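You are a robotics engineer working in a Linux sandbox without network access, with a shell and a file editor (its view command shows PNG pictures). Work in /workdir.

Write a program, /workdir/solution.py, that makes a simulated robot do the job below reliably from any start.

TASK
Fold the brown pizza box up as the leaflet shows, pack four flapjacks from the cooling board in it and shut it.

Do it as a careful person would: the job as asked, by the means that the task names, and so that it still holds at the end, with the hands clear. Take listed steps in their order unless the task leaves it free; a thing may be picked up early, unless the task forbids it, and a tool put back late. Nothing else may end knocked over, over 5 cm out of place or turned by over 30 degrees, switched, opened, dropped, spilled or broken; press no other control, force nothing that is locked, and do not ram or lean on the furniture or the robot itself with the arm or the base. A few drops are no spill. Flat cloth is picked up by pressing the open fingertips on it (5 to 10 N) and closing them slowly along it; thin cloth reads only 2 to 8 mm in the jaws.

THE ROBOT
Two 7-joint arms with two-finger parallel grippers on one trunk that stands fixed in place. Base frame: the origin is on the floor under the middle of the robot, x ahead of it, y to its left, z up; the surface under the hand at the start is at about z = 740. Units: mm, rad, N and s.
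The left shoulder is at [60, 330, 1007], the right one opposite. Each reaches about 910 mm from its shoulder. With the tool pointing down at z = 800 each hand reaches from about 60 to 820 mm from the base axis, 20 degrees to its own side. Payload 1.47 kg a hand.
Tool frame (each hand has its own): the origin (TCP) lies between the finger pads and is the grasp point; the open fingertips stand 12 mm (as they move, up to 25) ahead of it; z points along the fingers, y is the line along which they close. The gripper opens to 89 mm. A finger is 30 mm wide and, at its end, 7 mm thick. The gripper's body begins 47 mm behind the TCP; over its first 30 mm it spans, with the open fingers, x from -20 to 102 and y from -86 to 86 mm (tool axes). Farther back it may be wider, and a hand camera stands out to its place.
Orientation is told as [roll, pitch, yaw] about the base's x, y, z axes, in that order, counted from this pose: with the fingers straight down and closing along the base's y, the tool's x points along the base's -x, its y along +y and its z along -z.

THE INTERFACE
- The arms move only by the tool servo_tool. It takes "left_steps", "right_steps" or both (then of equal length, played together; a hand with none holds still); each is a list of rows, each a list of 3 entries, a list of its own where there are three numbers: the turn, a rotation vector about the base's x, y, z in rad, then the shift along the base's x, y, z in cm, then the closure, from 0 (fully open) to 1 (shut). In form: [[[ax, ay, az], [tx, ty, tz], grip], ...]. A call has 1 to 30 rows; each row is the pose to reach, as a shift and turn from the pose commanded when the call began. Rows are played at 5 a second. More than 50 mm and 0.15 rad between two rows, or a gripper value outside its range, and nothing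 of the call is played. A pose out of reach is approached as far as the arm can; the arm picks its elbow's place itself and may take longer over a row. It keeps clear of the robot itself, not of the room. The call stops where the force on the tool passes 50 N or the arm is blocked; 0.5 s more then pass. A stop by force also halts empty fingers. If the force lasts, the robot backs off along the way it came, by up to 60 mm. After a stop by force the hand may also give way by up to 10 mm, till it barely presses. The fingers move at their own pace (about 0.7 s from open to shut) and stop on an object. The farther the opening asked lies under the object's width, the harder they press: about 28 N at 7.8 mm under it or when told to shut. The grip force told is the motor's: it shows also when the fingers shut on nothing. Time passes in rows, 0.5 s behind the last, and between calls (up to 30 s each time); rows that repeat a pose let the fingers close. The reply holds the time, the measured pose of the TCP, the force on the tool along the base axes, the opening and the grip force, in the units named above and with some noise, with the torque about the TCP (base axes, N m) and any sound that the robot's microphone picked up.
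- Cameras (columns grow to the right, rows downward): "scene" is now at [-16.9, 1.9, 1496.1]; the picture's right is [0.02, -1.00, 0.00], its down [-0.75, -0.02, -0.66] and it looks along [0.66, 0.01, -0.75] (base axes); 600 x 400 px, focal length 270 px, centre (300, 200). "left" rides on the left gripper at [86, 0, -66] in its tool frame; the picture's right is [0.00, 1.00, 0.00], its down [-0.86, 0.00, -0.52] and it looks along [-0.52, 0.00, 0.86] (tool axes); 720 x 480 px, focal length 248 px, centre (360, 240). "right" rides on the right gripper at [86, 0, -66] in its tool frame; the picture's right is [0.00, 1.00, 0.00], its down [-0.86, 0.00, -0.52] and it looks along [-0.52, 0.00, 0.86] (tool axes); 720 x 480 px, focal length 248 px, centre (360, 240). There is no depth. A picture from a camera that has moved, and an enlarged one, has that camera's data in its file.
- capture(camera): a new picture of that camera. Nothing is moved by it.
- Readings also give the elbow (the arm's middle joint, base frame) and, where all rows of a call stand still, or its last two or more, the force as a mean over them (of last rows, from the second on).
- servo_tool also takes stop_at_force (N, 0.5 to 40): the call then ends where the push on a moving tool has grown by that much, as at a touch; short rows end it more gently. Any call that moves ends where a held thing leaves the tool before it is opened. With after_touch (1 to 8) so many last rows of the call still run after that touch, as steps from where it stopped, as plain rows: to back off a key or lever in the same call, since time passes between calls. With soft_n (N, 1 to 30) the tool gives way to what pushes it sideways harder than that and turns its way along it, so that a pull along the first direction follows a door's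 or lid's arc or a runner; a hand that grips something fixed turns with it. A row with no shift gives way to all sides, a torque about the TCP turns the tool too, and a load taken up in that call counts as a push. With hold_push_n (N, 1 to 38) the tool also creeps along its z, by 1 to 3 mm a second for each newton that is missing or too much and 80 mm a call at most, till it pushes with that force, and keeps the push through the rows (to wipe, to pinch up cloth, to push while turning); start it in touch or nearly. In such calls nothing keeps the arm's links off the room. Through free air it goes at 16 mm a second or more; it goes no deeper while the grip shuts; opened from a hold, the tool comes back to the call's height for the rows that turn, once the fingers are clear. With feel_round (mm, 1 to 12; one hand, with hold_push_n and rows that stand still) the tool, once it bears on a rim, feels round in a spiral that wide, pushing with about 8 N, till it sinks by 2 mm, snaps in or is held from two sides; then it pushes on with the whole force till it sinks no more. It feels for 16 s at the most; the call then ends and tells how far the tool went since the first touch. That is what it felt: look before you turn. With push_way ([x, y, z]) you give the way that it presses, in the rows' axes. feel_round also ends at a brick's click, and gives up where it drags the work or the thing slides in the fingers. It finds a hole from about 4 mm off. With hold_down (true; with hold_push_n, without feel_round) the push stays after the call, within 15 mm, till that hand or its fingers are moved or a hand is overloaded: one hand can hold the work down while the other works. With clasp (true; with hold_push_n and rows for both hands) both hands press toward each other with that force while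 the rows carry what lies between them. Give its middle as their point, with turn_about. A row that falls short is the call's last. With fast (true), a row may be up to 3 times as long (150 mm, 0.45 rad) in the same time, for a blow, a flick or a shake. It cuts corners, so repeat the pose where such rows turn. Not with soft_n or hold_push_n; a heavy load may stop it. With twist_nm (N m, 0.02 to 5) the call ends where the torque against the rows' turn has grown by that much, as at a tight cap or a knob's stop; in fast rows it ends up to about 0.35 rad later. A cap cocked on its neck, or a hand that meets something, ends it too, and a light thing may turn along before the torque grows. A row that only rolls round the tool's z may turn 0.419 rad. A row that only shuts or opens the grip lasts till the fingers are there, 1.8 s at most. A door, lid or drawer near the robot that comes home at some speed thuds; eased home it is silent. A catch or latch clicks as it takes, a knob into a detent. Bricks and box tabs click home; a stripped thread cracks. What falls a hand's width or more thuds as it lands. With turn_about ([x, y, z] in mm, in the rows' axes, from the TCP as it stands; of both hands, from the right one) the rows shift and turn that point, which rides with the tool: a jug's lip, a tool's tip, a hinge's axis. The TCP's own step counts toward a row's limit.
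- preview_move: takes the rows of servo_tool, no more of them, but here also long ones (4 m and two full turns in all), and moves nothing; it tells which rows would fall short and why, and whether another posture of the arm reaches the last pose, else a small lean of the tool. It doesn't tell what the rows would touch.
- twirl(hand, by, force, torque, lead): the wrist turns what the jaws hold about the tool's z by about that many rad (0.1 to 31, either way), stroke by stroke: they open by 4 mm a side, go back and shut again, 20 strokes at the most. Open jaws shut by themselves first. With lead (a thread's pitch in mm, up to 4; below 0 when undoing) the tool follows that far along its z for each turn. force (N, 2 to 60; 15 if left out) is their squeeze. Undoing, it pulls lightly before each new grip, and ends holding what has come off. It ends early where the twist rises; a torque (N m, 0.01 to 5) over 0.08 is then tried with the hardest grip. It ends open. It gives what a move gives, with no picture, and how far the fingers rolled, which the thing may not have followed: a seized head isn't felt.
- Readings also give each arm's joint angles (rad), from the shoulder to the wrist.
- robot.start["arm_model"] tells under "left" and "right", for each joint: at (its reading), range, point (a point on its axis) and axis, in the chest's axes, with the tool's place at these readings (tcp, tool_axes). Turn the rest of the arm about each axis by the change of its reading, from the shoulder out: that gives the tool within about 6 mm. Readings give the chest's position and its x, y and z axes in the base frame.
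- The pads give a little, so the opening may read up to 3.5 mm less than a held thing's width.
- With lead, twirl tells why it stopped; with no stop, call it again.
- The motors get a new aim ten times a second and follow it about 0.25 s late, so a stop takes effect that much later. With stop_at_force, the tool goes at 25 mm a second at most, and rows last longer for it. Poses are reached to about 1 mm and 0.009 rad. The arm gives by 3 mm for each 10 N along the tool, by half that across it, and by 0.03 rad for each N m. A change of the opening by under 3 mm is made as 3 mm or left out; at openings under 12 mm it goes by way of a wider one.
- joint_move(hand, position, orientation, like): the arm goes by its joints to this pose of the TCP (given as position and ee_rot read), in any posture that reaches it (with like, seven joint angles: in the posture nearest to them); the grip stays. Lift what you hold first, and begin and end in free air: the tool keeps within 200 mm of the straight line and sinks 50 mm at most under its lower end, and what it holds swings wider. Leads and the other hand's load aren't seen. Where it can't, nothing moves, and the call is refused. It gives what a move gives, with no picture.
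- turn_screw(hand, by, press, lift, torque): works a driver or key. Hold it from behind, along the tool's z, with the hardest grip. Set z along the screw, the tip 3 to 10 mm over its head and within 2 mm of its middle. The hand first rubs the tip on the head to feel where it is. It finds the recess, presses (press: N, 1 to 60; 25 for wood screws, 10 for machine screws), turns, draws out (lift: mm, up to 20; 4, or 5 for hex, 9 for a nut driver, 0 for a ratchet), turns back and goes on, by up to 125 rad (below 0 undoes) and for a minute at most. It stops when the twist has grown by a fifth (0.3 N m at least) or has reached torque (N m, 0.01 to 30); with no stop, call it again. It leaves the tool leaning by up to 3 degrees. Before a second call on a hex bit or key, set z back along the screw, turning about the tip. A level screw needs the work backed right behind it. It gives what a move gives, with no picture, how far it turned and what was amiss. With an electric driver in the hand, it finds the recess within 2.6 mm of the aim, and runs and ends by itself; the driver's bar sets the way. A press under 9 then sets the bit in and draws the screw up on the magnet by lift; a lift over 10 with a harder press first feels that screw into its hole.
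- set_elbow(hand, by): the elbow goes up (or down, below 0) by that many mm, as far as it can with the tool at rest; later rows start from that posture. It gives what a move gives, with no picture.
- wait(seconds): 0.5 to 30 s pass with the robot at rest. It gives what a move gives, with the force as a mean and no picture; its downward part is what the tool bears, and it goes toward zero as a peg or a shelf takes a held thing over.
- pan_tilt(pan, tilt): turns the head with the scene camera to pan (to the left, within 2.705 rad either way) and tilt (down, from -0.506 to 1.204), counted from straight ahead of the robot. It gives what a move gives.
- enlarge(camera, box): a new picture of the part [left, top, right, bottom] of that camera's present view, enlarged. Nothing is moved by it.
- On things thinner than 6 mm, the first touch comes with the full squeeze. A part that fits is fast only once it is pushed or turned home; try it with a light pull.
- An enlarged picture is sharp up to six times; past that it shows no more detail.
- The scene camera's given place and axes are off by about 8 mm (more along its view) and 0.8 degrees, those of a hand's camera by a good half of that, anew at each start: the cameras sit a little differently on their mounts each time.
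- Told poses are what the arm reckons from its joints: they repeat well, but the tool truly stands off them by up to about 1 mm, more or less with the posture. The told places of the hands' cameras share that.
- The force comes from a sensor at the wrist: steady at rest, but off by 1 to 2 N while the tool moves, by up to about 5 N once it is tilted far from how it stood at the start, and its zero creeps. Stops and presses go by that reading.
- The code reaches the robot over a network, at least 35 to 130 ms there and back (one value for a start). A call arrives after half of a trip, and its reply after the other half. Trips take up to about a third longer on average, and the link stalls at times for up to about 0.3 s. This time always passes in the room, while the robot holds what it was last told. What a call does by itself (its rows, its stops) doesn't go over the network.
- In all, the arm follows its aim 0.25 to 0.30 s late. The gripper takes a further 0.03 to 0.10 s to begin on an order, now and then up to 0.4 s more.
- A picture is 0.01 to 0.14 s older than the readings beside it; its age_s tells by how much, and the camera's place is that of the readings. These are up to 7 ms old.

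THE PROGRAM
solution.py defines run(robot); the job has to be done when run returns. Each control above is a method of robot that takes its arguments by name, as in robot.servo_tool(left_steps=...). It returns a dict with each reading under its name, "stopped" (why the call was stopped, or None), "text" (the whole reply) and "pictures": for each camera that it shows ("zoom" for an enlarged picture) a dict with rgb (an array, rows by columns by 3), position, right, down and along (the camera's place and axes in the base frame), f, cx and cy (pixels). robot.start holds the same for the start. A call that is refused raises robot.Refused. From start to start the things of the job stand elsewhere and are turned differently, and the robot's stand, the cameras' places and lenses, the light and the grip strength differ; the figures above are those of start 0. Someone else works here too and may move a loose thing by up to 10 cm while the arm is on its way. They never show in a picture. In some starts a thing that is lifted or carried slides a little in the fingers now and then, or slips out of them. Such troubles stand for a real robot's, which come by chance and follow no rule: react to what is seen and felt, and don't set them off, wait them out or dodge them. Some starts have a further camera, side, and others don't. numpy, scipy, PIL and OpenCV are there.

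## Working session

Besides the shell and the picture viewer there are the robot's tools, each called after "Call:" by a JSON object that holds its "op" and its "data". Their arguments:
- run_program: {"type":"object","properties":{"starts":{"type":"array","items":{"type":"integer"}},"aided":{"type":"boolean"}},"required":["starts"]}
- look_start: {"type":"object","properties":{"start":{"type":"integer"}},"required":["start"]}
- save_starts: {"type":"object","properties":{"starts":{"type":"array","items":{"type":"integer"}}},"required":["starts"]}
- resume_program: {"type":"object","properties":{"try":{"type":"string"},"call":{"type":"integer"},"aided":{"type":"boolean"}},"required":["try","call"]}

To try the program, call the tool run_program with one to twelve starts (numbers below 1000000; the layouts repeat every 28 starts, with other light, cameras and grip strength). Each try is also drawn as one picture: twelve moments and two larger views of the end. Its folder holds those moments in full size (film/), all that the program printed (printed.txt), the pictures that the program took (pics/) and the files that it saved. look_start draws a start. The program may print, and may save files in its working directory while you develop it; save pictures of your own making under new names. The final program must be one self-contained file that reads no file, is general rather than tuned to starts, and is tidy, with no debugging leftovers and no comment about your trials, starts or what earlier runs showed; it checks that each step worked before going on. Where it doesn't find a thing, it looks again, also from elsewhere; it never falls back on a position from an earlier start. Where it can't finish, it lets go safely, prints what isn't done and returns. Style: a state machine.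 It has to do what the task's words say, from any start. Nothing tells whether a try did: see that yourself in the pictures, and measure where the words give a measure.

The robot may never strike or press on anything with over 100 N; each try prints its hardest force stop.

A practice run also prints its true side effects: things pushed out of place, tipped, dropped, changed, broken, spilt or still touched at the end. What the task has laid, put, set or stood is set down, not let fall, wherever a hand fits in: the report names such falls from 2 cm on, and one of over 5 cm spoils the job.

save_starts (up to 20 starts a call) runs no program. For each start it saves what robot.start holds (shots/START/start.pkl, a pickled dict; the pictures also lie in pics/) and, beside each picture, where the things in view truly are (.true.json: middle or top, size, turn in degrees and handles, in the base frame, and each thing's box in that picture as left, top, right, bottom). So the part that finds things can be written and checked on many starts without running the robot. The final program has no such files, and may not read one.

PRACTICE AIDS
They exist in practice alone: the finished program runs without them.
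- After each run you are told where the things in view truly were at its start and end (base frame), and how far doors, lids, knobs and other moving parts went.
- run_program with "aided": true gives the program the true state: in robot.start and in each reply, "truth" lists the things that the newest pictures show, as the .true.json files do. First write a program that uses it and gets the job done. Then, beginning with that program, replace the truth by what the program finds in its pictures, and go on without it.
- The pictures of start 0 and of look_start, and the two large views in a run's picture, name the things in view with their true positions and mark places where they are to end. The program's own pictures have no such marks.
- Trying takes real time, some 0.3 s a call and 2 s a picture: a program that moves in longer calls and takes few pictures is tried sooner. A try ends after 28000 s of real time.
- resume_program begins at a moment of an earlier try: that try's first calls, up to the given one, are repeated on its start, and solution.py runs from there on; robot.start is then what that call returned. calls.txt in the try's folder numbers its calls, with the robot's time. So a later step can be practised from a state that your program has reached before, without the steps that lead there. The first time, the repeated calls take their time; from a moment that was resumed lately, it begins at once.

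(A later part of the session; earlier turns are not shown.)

```bash
cd /workdir; ls; cat src/a_geom.py
```

```text
col.py
dev
geom.py
last.sh
lay.py
lg.sh
log.txt
mk.sh
mont.py
ortho.py
pics
runs
shots
solution.py
src
start0
summ.py
t_search.py
topd.py
topd2.py
"""Fold a flat pizza box up, pack four flapjacks in it and shut it.

Lengths are in mm, forces in N and angles in degrees unless a name says otherwise.
The box frame has its origin on the table under the middle of the base and y toward the lid.
The box is worked on with its lid to the robot's right, so that its +x side is the near one.
"""
import itertools
import math
from collections import namedtuple

import cv2
import numpy as np
from scipy.optimize import least_squares
from scipy.spatial.transform import Rotation

TABLE = 740.0
UP = np.array([0.0, 0.0, 1.0])


class Trouble(Exception):
    """A step did not go as it should."""


# ---------------------------------------------------------------- geometry

def vec(*values):
    return np.array(values, float)


def sin(angle):
    return math.sin(math.radians(angle))


def cos(angle):
    return math.cos(math.radians(angle))


def heading(direction):
    return math.degrees(math.atan2(direction[1], direction[0]))


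def wrap(angle, period=360):
    return (angle + period / 2) % period - period / 2


def from_rotvec(rotvec):
    return Rotation.from_rotvec(rotvec).as_matrix()


def to_rotvec(matrix):
    return Rotation.from_matrix(matrix).as_rotvec()


def about(axis, angle):
    return from_rotvec(np.asarray(axis, float) * math.radians(angle))


# ---------------------------------------------------------------- the things

CARD = 3.0
SIDES = {'near': 1, 'far': -1}
FLAPJACK = vec(52, 42, 18)
BOARD_HEIGHT = 10.0

Panel = namedtuple('Panel', 'parent crease out length outline')


def strip(half_a, y_a, half_b, y_b):
    return [(-half_a, y_a), (half_a, y_a), (half_b, y_b), (-half_b, y_b)]


def blank_panels():
    """The panels of the flat blank, parents first: a point of each crease and the way out from it."""
    panels = {
        'base': (None, (0, 0), (0, 0), 0, strip(81.5, -76.5, 81.5, 76.5)),
        'front wall': ('base', (0, -76.5), (0, -1), 48.1, strip(82, -76.5, 82, -124.6)),
        'wall top': ('front wall', (0, -124.6), (0, -1), 6.9, strip(79, -124.6, 79, -131.5)),
        'inner wall': ('wall top', (0, -131.5), (0, -1), 46, strip(79, -131.5, 76, -177.5)),
        'back wall': ('base', (0, 76.5), (0, 1), 48.1, strip(82, 76.5, 82, 124.6)),
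        'lid': ('back wall', (0, 124.6), (0, 1), 143.1, strip(77.3, 124.6, 77.3, 267.7)),
        'flap': ('lid', (0, 267.7), (0, 1), 39.8, strip(72, 267.7, 60.7, 307.5)),
    }
    for name, s in SIDES.items():
        def mirrored(*points):
            return [(s * x, y) for x, y in points]
        side = f'{name} side'
        panels[side] = ('base', (s * 81.5, 0), (s, 0), 48.5,
                        mirrored((81.5, -73.3), (130, -73.3), (130, 73.3), (81.5, 73.3)))
        panels[f'{name} front ear'] = (side, (0, -73.3), (0, -1), 60.2, mirrored(
            (84.5, -73.3), (127.7, -73.3), (127.7, -113.5), (117.7, -133.5), (84.5, -133.5)))
        panels[f'{name} back ear'] = (side, (0, 73.3), (0, 1), 55.4, mirrored(
            (84.5, 73.3), (127.7, 73.3), (127.7, 108.7), (117.7, 128.7), (84.5, 128.7)))
        panels[f'{name} wing'] = ('lid', (s * 77.3, 0), (s, 0), 39.7,
                                  mirrored((77.3, 131), (117, 175), (117, 246), (77.3, 261)))
        panels[f'{name} tab'] = ('inner wall', (0, -177.5), (0, -1), 3,
                                 mirrored((28, -177.5), (61, -177.5), (59, -180.5), (30, -180.5)))
    return {name: Panel(parent, vec(*crease, CARD / 2), vec(*out, 0), length, vec(*outline))
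            for name, (parent, crease, out, length, outline) in panels.items()}


PANELS = blank_panels()


def prism(outline, height):
    return np.array([(x, y, z) for z in (0, height) for x, y in outline])


class Thing:
    """Something made of convex pieces that stands at x, y and yaw; `values` holds all that can vary."""

    def __init__(self, **values):
        self.values = values

    def changed(self, **values):
        return type(self)(**{**self.values, **values})

    def __getitem__(self, name):
        return self.values.get(name, 0.0)

    @property
    def axes(self):
        return about(UP, self['yaw'])

    def world(self, points):
        return np.asarray(points, float) @ self.axes.T + vec(self['x'], self['y'], TABLE + self['z'])

    def local(self, points):
        return (np.asarray(points, float) - self.world(vec(0, 0, 0))) @ self.axes


class Box(Thing):
    """The box; each panel's name gives the angle of its crease, 0 when flat."""

    def pieces(self):
        frames, pieces = {None: (self.axes, self.world(vec(0, 0, 0)))}, {}
        for name, panel in PANELS.items():
            axes, origin = frames[panel.parent]
            if self[name]:
                fold = about(np.cross(panel.out, UP), self[name])
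                axes, origin = axes @ fold, origin + axes @ (panel.crease - fold @ panel.crease)
            frames[name] = axes, origin
            pieces[name] = prism(panel.outline, CARD) @ axes.T + origin
        return pieces


class Flapjack(Thing):
    def pieces(self):
        x, y = FLAPJACK[:2] / 2
        return {'flapjack': self.world(prism(strip(x, -y, x, y), FLAPJACK[2]))}
```

```bash
cd /workdir; cat src/b_vision.py; cat t_search.py; cat mk.sh lay.py last.sh lg.sh
```

```text
# ---------------------------------------------------------------- vision

CARD_FROM_TABLE = vec(0.37, -0.07)      # step in (log red/green, log blue/green)
MAP_STEP = 3.0
MAP_ORIGIN = vec(180, -750)
MAP_SHAPE = (300, 480)


def map_points(height):
    """The world points of the overhead map's cells at this height over the table."""
    cells = np.stack(np.meshgrid(*map(np.arange, MAP_SHAPE), indexing='ij'), -1)
    return np.dstack([MAP_ORIGIN + cells * MAP_STEP, np.full(MAP_SHAPE, TABLE + height)])


def map_cells(points):
    return (np.asarray(points)[..., :2] - MAP_ORIGIN) / MAP_STEP


def sample(image, pixels):
    """The image's values at these (column, row) places, 0 outside it."""
    grid = (np.asarray(pixels).reshape(-1, pixels.shape[-2], 2) - 0.5).astype(np.float32)
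    values = cv2.remap(image, grid[..., 0], grid[..., 1], cv2.INTER_LINEAR)
    return values.reshape(pixels.shape[:-1] + image.shape[2:])


def fill_hulls(shape, outlines):
    mask = np.zeros(shape, np.uint8)
    for outline in outlines:
        hull = cv2.convexHull(np.clip(outline, -5000, 5000).astype(np.float32))
        cv2.fillConvexPoly(mask, np.round(hull * 16).astype(np.int32), 1, shift=4)
    return mask


class Camera:
    """What is learnt about one camera: how it sits on its mount and how it shows table and card."""

    def __init__(self, turn_doubt, shift_doubt):
        self.mount = np.zeros(6)
        self.doubt = np.repeat([turn_doubt, shift_doubt], 3)
        self.table = self.card = None

    def learn_colours(self, chroma, bright):
        a, b = chroma[::3, ::3].transpose(2, 0, 1)
        lit = bright[::3, ::3] > 35
        green = lit & (a < -0.13) & (a > -0.5) & (b < -0.02) & (b > -0.4)
        if green.sum() > 1500:
            self.table = np.median(chroma[::3, ::3][green], 0)
        if self.table is None:
            raise Trouble('the table is not in view')
        guess = self.table + CARD_FROM_TABLE
        brown = lit & (np.hypot(a - guess[0], b - guess[1]) < 0.07)
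        if brown.sum() > 500:
            self.card = np.median(chroma[::3, ::3][brown], 0)
        elif self.card is None:
            self.card = guess


class View:
    """A picture. `brown` runs from 0 on the table to 1 on card; `plain` marks pixels that are either."""

    def __init__(self, camera, picture):
        self.camera = camera
        self.position = vec(*picture['position'])
        self.axes = np.array([picture[k] for k in ('right', 'down', 'along')], float)
        self.f, self.middle = picture['f'], vec(picture['cx'], picture['cy'])
        rgb = cv2.GaussianBlur(np.asarray(picture['rgb'], np.float32), (0, 0), 0.7) + 4
        self.shape = rgb.shape[:2]
        self.bright = rgb.mean(2)
        self.chroma = np.log(rgb[..., ::2] / rgb[..., 1:2])
        camera.learn_colours(self.chroma, self.bright)
        span = camera.card - camera.table
        self.brown = ((self.chroma[..., 0] - camera.table[0]) / span[0]).astype(np.float32)
        self.blue = (self.chroma[..., 1] - camera.table[1] - self.brown * span[1]).astype(np.float32)
        self.plain = ((abs(self.blue) < 0.08) & (self.bright > 22)).astype(np.float32)
        self.evidence = self.plain * np.clip(4 * self.brown - 2, -1, 1)

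    def frame(self, mount=None):
        """The camera's true place and its axes as rows."""
        mount = self.camera.mount if mount is None else mount
        return self.position + mount[3:] @ self.axes, from_rotvec(np.radians(mount[:3])) @ self.axes

    def project(self, points, mount=None):
        place, axes = self.frame(mount)
        local = (np.asarray(points) - place) @ axes.T
        return self.middle + self.f * local[..., :2] / np.maximum(local[..., 2:], 10)

    def scale(self, point):
        """Pixels to the millimetre at this point."""
        place, axes = self.frame()
        return self.f / max((point - place) @ axes[2], 50)

    def overhead(self, image, height=CARD / 2):
        return sample(image, self.project(map_points(height)))

    def shadow(self, thing):
        """The part of the overhead map that the thing hides from this camera."""
        place = self.frame()[0]
        outlines = [place + (p - place) * ((TABLE + CARD / 2 - place[2]) / (p[:, 2:] - place[2]))
                    for p in thing.pieces().values()]
        return fill_hulls(MAP_SHAPE, [map_cells(p)[:, ::-1] for p in outlines])

    def silhouette(self, thing):
        return fill_hulls(self.shape, [self.project(p) - 0.5 for p in thing.pieces().values()])


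def search(view, box, yaws):
    """Where on the table the box's outline suits the view best, and how well (1 at most)."""
    evidence = view.overhead(view.evidence)
    margin = 130
    padded = cv2.copyMakeBorder(evidence, *[margin] * 4, cv2.BORDER_CONSTANT, value=0)
    best = -math.inf, box
    for yaw in yaws:
        trial = box.changed(x=620.0, y=-100.0, yaw=float(yaw))
        inside = view.shadow(trial)
        around = cv2.dilate(inside, np.ones((11, 11), np.uint8))
        column, row, width, height = cv2.boundingRect(around)
        template = (2.0 * inside - around).astype(np.float32)[row:row + height, column:column + width]
        _, score, _, at = cv2.minMaxLoc(cv2.matchTemplate(padded, template, cv2.TM_CCORR))
        score /= around.sum()
        if score > best[0]:
            best = score, trial.changed(x=trial['x'] + (at[1] - margin - row) * MAP_STEP,
                                        y=trial['y'] + (at[0] - margin - column) * MAP_STEP)
    return best[1], best[0]


class Outline:
    """Points on a thing's outline in a view, each with the card-to-table edge found within reach of it."""

    def __init__(self, view, thing, reach):
        self.view = view
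        corners = np.vstack(list(thing.pieces().values()))
        self.scale = view.scale(corners.mean(0))
        ends, shares, normals = self.spread(thing)
        self.ends, self.shares, self.normals = ends, shares, normals
        pixels = view.project(self.points(corners))
        gap = max(2.5, 1.5 * self.scale)
        mask = view.silhouette(thing).astype(np.float32)
        free = sum(sample(mask, pixels + k * gap * normals) for k in (0.7, 1.2, 1.8)) < 0.3
        offsets = np.arange(-math.ceil(reach * self.scale + gap), math.ceil(reach * self.scale + gap) + 1)
        across = pixels[:, None] + offsets[:, None] * normals[:, None]
        brown, plain = sample(view.brown, across), sample(view.plain, across) > 0.9
        k, middle = int(round(gap)), len(offsets) // 2
        here, beyond = brown[:, k:-k - 1], brown[:, k + 1:-k]
        edge = ((here >= 0.5) & (beyond < 0.5) & (brown[:, :-2 * k - 1] > 0.8) & (brown[:, 2 * k + 1:] < 0.2)
                & plain[:, :-2 * k - 1] & plain[:, 2 * k + 1:])
        where = offsets[k:-k - 1] + (here - 0.5) / np.maximum(here - beyond, 1e-3)
        where = np.where(edge, where, np.inf)
        offset = where[np.arange(len(where)), np.argmin(abs(where), 1)]
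        found = free & np.isfinite(offset)
        self.seen = int((free & plain[:, middle - k] & plain[:, middle + k]).sum())
        self.matched = int((found & (abs(offset) < 1 + self.scale)).sum())
        self.ends, self.shares, self.normals = ends[found], shares[found], normals[found]
        self.targets = pixels[found] + offset[found, None] * normals[found]

    def spread(self, thing):
        """Points along every piece's hull, as pairs of corners with a share, and their outward normals."""
        ends, shares, normals, first = [], [], [], 0
        for piece in thing.pieces().values():
            pixels = self.view.project(piece)
            hull = cv2.convexHull(pixels.astype(np.float32), returnPoints=False)[:, 0]
            for a, b in zip(hull, np.roll(hull, -1)):
                along, length = pixels[b] - pixels[a], np.linalg.norm(piece[b] - piece[a])
                if length < 12 or np.linalg.norm(along) < 6:
                    continue
                normal = vec(along[1], -along[0]) / np.linalg.norm(along)
                normal *= np.sign(normal @ (pixels[a] - pixels.mean(0)))
                for share in np.linspace(4, length - 4, int(length / 4)) / length:
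                    ends.append((first + a, first + b))
                    shares.append(share)
                    normals.append(normal)
            first += len(piece)
        return np.array(ends), np.array(shares)[:, None], np.array(normals)

    def points(self, corners):
        return corners[self.ends[:, 0]] * (1 - self.shares) + corners[self.ends[:, 1]] * self.shares

    def misses(self, corners, mount=None):
        """How far each point lies from its edge, in mm."""
        pixels = self.view.project(self.points(corners), mount)
        return ((pixels - self.targets) * self.normals).sum(1) / self.scale


def fit(views, box, folds=(), cameras=(), reaches=(14, 6, 3)):
    """Fit the box's place, the named folds and the mounts of these cameras to the outlines in the views.

    Returns the box and the outlines that it then has.
    """
    names = ['x', 'y', 'yaw', *folds]
    for reach in reaches:
        outlines = [Outline(view, box, reach) for view in views]
        start = vec(*[box[name] for name in names])

        def unpack(numbers):
            mounts = dict(zip(cameras, numbers[len(names):].reshape(-1, 6)))
            return box.changed(**dict(zip(names, numbers))), mounts

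        def misses(numbers):
            trial, mounts = unpack(numbers)
            corners = np.vstack(list(trial.pieces().values()))
            return np.concatenate([outline.misses(corners, mounts.get(outline.view.camera)) for outline in outlines]
                                  + [(numbers[:len(names)] - start) / 15]
                                  + [mount / camera.doubt for camera, mount in mounts.items()])

        result = least_squares(misses, np.concatenate([start, *[camera.mount for camera in cameras]]),
                               loss='cauchy', f_scale=reach / 5, x_scale='jac', max_nfev=15)
        box, mounts = unpack(result.x)
        for camera, mount in mounts.items():
            camera.mount = mount
    return box, [Outline(view, box, reaches[-1]) for view in views]


def agree(outlines):
    """Whether the model lies on the edges that the views show."""
    matched, seen = sum(o.matched for o in outlines), sum(o.seen for o in outlines)
    return matched >= 50 and matched >= 0.55 * seen


class Room:
    """The table's near edge and how far each place on the table is from everything but the box."""

    def __init__(self, view, box):
        evidence = view.overhead(view.evidence, 0)
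        green = cv2.morphologyEx((evidence < -0.5).astype(np.uint8), cv2.MORPH_OPEN, np.ones((3, 3), np.uint8))
        hidden = cv2.dilate(view.shadow(box), np.ones((5, 5), np.uint8))
        nearest = [np.argmax(column) for column in green.T if column.sum() > 40]
        if len(nearest) < 60:
            raise Trouble("the table's edge is not in view")
        row = int(np.percentile(nearest, 30))
        self.edge = MAP_ORIGIN[0] + (row - 0.5) * MAP_STEP
        taken = (1 - (green | hidden)).astype(np.uint8)
        taken[:row + 4] = 0
        taken = cv2.morphologyEx(taken, cv2.MORPH_OPEN, np.ones((4, 4), np.uint8))
        self.distance = cv2.distanceTransform(1 - taken, cv2.DIST_L2, 5) * MAP_STEP
        self.distance -= cv2.distanceTransform(taken, cv2.DIST_L2, 5) * MAP_STEP

    def clearance(self, points):
        cells = np.clip(np.round(map_cells(points)).astype(int), 0, np.array(MAP_SHAPE) - 1)
        return self.distance[cells[..., 0], cells[..., 1]]


exec(open('src/a_geom.py').read()); exec(open('src/b_vision.py').read())
import pickle,time
from lay import L
for s in range(28):
    d=pickle.load(open(f'shots/{s}/start.pkl','rb')); t=L[s][0]['brown pizza box']; t0=time.time()
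    out=[]
    for cam in ('scene','right'):
        v=View(Camera(0.8,8),d['pictures'][cam])
        b,sc=search(v,Box(),range(0,360,4))
        b,o=fit([v],b)
        out.append('%s sc %.2f err %5.1f %5.1f %5.1f m %d/%d'%(cam,sc,b['x']-t['centre'][0],b['y']-t['centre'][1],wrap(b['yaw']-t['yaw']),o[0].matched,o[0].seen))
        if cam=='scene': out.append('edge %.0f'%Room(v,b).edge)
    print(s,*out,'%.1fs'%(time.time()-t0))
#!/bin/bash
cd /workdir; cat dev/lib.py "$@" > solution.py
import json,glob,pickle,numpy as np
L={}
for s in range(28):
    th={}; fl=[]
    for f in glob.glob(f'shots/{s}/pics/*.true.json'):
        for t in json.load(open(f))['things']:
            if t['name']=='flapjack':
                if t['centre'] not in [x['centre'] for x in fl]: fl.append(t)
            else: th[t['name']]=t
    L[s]=(th,fl)
if __name__=='__main__':
  for s in L:
    th,fl=L[s]
    print(s,' '.join(f"{n[:8]}:{np.round(t['centre'][:2]).astype(int).tolist()}@{t['yaw']:.0f}" for n,t in th.items() if not n.startswith('brown pizza box ')),len(fl))
  print({n:t['size'] for n,t in L[6][0].items() if not n.startswith('brown pizza box ')})
#!/bin/bash
ls -d /workdir/runs/* | tail -${1:-1} | head -1
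#!/bin/bash
d=${1:-$(/workdir/last.sh)}
sed -E "s/[a-z ]+=-?0(, | )//g; s/right /R/g; s/left /L/g" $d/log.txt | grep -v "stops so far" | cut -c1-220
```

```bash
cd /workdir; cat dev/lib.py; wc dev/steps.py
```

```text
import json, math
import numpy as np
from scipy.spatial.transform import Rotation as Rot
R0 = np.diag([-1.0, 1.0, -1.0])
def rx(d): return Rot.from_euler('x', d, degrees=True).as_matrix()
def ry(d): return Rot.from_euler('y', d, degrees=True).as_matrix()
def rz(d): return Rot.from_euler('z', d, degrees=True).as_matrix()
def V(*a): return np.array(a, float)
def rotv(v): return Rot.from_rotvec(v).as_matrix()
def logr(R): return Rot.from_matrix(R).as_rotvec()
def gw(w): return float(np.clip(1 - w / 88.8, 0, 1))
np.set_printoptions(precision=1, suppress=True, linewidth=200)
class Bot:
    def __init__(s, robot):
        s.r = robot; s.last = robot.start
        s.cmd = {}
        for h in ('left', 'right'):
            p, R = s.meas(h)
            s.cmd[h] = [p, R, gw(s.last[h + '_width']) if s.last[h + '_width'] > 1.5 else 1.0]
        s.parts = {}
        s.note(s.last)
    def note(s, r):
        for t in r.get('truth') or []:
            if t['name'] != 'flapjack': s.parts[t['name'].replace('brown pizza box', '').strip() or 'box'] = dict(t, t=s.last['time_s'])
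    def meas(s, h):
        return np.array(s.last[h + '_position'], float), Rot.from_euler('xyz', s.last[h + '_ee_rot']).as_matrix() @ R0
    def F(s, h): return np.array(s.last[h + '_force'], float)
    def path(s, h, wps, v, w):
        p, R, g = s.cmd[h]; out = []
        for wp in wps:
            p1 = p if wp[0] is None else np.array(wp[0], float)
            R1 = R if len(wp) < 2 or wp[1] is None else wp[1]
            g1 = g if len(wp) < 3 or wp[2] is None else wp[2]
            rv = logr(R1 @ R.T)
            n = max(1, int(np.ceil(max(np.linalg.norm(p1 - p) / v, np.linalg.norm(rv) / w) - 1e-6)))
            for i in range(1, n + 1):
                out.append((p + (p1 - p) * i / n, rotv(rv * i / n) @ R, g1))
            p, R, g = p1, R1, g1
        return out
    def go(s, left=None, right=None, v=40, w=0.13, **kw):
        P = {h: s.path(h, x, v, w) for h, x in (('left', left), ('right', right)) if x}
        n = max(len(x) for x in P.values())
        for h in P: P[h] += [P[h][-1]] * (n - len(P[h]))
        k = 0
        while k < n:
            a = {}
            for h in P:
                p, R, g = s.cmd[h]
                a[h + '_steps'] = [[logr(R1 @ R.T).tolist(), ((p1 - p) / 10).tolist(), float(g1)] for p1, R1, g1 in P[h][k:k + 30]]
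            s.last = s.r.servo_tool(**a, **kw)
            st = s.last['stopped']
            for h in P:
                s.cmd[h] = list(P[h][k:k + 30][-1])
                p, R = s.meas(h)
                if st or 'hold_push_n' in kw or 'soft_n' in kw:
                    s.cmd[h][0] = p
                    if st or 'soft_n' in kw: s.cmd[h][1] = R
                elif h + ' hand out of reach' in s.last['text']:
                    print('  off', h, p, s.cmd[h][0], s.extra()); raise SystemExit
            if st and 'held thing left' in st and not getattr(s, 'carry', False):
                print('  (left)', st)
                rest = {h: P[h][k:] for h in P}
                j = min(int(np.argmin([np.linalg.norm(x[0] - s.cmd[h][0]) for x in rest[h][:int(st.split()[3]) + 1]])) for h in P)
                return s.go(**{h: rest[h][min(j + 1, len(rest[h]) - 1):] for h in P}, v=v, w=w, **kw)
            if st:
                if 'stop_at_force' not in kw: print('  stopped:', st)
                break
            e = s.extra()
            if e: print('  ', e)
            k += 30
        return s.last
    def extra(s):
        return ' | '.join(l for l in s.last['text'].split('\n') if not l.startswith(('time_s', 'left_', 'right_', 'chest', 'head pan', 'left joints', 'right joints', 'stops so far')))
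    def show(s, tag='', hands=('left', 'right')):
        print(tag, 't=%.1f' % s.last['time_s'], *[f"{h[0]}: p{s.meas(h)[0]} F{s.F(h)} w{s.last[h+'_width']}" for h in hands])
    def cap(s, cam):
        r = s.r.capture(camera=cam); s.note(r); return r['pictures'][cam]
    def zoom(s, cam, box):
        r = s.r.enlarge(camera=cam, box=[float(x) for x in box]); s.note(r); s.zr = r; return r['pictures']['zoom']
def proj(c, P):
    d = np.asarray(P, float) - c['position']
    z = d @ c['along']
    return np.stack([c['cx'] + c['f'] * (d @ c['right']) / z, c['cy'] + c['f'] * (d @ c['down']) / z], -1)
def boxframe(b):
    t = b.parts['box']; R = rz(t['yaw']); c = V(t['centre'][0], t['centre'][1], 740)
    return (lambda x, y, z=0: c + R @ V(x, y, z)), R
class Arm:
    def __init__(s, m):
        s.q0 = np.array(m['at']); s.pt = np.array(m['point']); s.ax = np.array(m['axis'])
        s.ax /= np.linalg.norm(s.ax, axis=1)[:, None]
        s.lo, s.hi = np.array(m['range']).T
        s.tcp = np.array(m['tcp']); s.R = np.array(m['tool_axes']).T
    def fk(s, q):
        R = np.eye(3); t = V(0, 0, 1007); pts = []; axs = []
        Rs = Rot.from_rotvec(s.ax * (q - s.q0)[:, None]).as_matrix()
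        for i in range(7):
            pts.append(R @ s.pt[i] + t); axs.append(R @ s.ax[i])
            t = t + R @ (s.pt[i] - Rs[i] @ s.pt[i]); R = R @ Rs[i]
        return R @ s.tcp + t, R @ s.R, np.array(pts), np.array(axs)
    def ik(s, p, R, q, pref=None, it=60):
        q = np.array(q, float)
        for k in range(it):
            pp, RR, pts, axs = s.fk(q)
            e = np.r_[(p - pp) / 300, logr(R @ RR.T)]
            J = np.vstack([np.cross(axs, pp - pts).T / 300, axs.T])
            Ji = J.T @ np.linalg.inv(J @ J.T + 1e-3 * np.eye(6))
            dq = Ji @ e
            if pref is not None and k < it - 10:
                dq += (np.eye(7) - Ji @ J) @ (0.3 * V(1, 1, 1, 0, 0.5, 0, 0) * (pref - q))
            elif np.linalg.norm(e) < 1e-4: break
            q = q + dq * min(1, 0.4 / (np.abs(dq).max() + 1e-9))
            q[:6] = np.clip(q[:6], s.lo[:6], s.hi[:6])
        q[6] = (q[6] + np.pi) % (2 * np.pi) - np.pi
        return q, np.linalg.norm(e)
PREF = V(-0.6, 0.7, 1.2, 1.7, -0.6, 1.2, 0)
def tool(cam, lean_dir=0, lean=0):
    ax = V(-math.sin(math.radians(lean_dir)), math.cos(math.radians(lean_dir)), 0)
    return rotv(ax * math.radians(lean)) @ rz(cam - 180) @ R0
def jm(b, h, p, R):
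    q, e = Arm(b.r.start['arm_model'][h] if 'arm_model' in b.r.start else ARM[h]).ik(p, R, PREF, PREF)
    b.last = b.r.joint_move(hand=h, position=list(map(float, p)), orientation=Rot.from_matrix(R @ R0.T).as_euler('xyz').tolist(), like=q.tolist())
    b.cmd[h][0], b.cmd[h][1] = np.array(p, float), R
    print('jm', h, np.round(q, 2).tolist(), round(e, 3), b.last[h + '_joint angles'], b.extra())
def ang(b, cam='scene', zoom=None):
    b.seen = {}
    r = b.r.capture(camera=cam); b.note(r)
    s = ' '.join(f"{t['name'][16:]}={t['now']:.0f}" for t in r['truth'] if 'now' in t)
    t = b.parts['box']; print('   ', s, '| box', t['centre'], t['yaw'], t['tilt'])
    if zoom:
        c = r['pictures'][cam]; u = proj(c, V(*t['centre']) + V(0, 0, 20)); k = zoom
        b.zoom(cam, [u[0] - k, u[1] - k / 1.5, u[0] + k, u[1] + k / 1.5])
ARM = {'left': {'at': [0.64769, -0.39898, -0.27192, 2.13314, -0.10612, 1.39574, -2.72638], 'range': [[-3.05433, 3.05433], [-2.02458, 2.05949], [-3.05433, 3.05433], [-0.05236, 3.15905], [-3.05433, 3.05433], [-1.65806, 3.10669], [-3.05433, 3.05433]], 'point': [[60.0, 330.0, 0.0], [60.0, 330.0, 0.0], [-30.8, 398.7, 270.0], [14.9, 381.8, 289.6], [339.2, 248.0, 305.6], [339.2, 248.0, 305.6], [408.7, 217.4, 208.6]], 'axis': [[0.0, 0.0, -1.0], [0.6033, 0.7975, 0.0], [0.3098, -0.2343, -0.9215], [0.3837, 0.9176, -0.1044], [-0.9011, 0.3967, 0.1748], [0.4029, 0.9152, 0.0], [0.0007, -0.0003, 1.0]], 'slides': [False, False, False, False, False, False, False], 'tcp': [408.6, 217.5, 58.8], 'tool_axes': [[-1.0, -0.0006, 0.0007], [-0.0006, 1.0, 0.0003], [-0.0007, 0.0003, -1.0]]}, 'right': {'at': [1.45421, -0.32812, -0.89099, 2.10085, -0.26599, 1.2617, -2.46877], 'range': [[-3.05433, 3.05433], [-2.02458, 2.05949], [-3.05433, 3.05433], [-0.05236, 3.15905], [-3.05433, 3.05433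], [-1.65806, 3.10669], [-3.05433, 3.05433]], 'point': [[60.0, -330.0, 0.0], [60.0, -330.0, 0.0], [49.0, -423.8, 277.4], [93.2, -397.5, 288.0], [378.9, -196.0, 255.2], [378.9, -196.0, 255.2], [438.4, -148.6, 158.2]], 'axis': [[0.0, 0.0, 1.0], [-0.9932, 0.1163, 0.0], [-0.0375, -0.3201, 0.9466], [-0.5387, 0.8043, 0.2507], [0.7451, 0.5937, -0.3038], [-0.6231, 0.7821, 0.0002], [0.0003, 0.0005, -1.0]], 'slides': [False, False, False, False, False, False, False], 'tcp': [438.4, -148.5, 8.4], 'tool_axes': [[-1.0, 0.0002, -0.0003], [0.0002, 1.0, 0.0005], [0.0003, 0.0005, -1.0]]}}
import builtins
_LOG = open('log.txt', 'w')
def print(*a): builtins.print(*a, file=_LOG, flush=True)
def reach(w):
    return float(np.interp(w, [0, 18, 44.8, 70, 88.8], [24.5, 25.0, 23.4, 18.7, 12.4]))
def fing(p, R, w, side):
    """TCP that puts the inner tip edge of finger side (+-1 along tool y) at p."""
    return p - R @ V(0, side * w / 2, reach(w))
def angs(b, keys, cam='scene', zoom=None):
    r = b.r.capture(camera=cam); b.note(r); t = b.parts['box']
    seen = {x['name'][16:]: x['now'] for x in r['truth'] if 'now' in x}
    print('      ', {k: seen.get(k) for k in keys} if keys else seen, t['centre'], t['yaw'], t['tilt'])
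    if zoom:
        c = r['pictures'][cam]; u = proj(c, V(*t['centre']) + V(0, 0, 20)); k = zoom
        b.zoom(cam, [u[0] - k, u[1] - k / 1.5, u[0] + k, u[1] + k / 1.5])
def hold(b, h, n):
    b.go(**{h: [(None,)] * 8}, hold_push_n=n, hold_down=True, push_way=[0, 0, -1])
    for k in range(2):
        F = b.F(h) * V(1, 1, 0)
        b.go(**{h: [(b.cmd[h][0] + F * 0.3,)] * 3}, hold_push_n=n, hold_down=True, push_way=[0, 0, -1]); b.show('hold', [h])
  704  7711 44472 dev/steps.py
```

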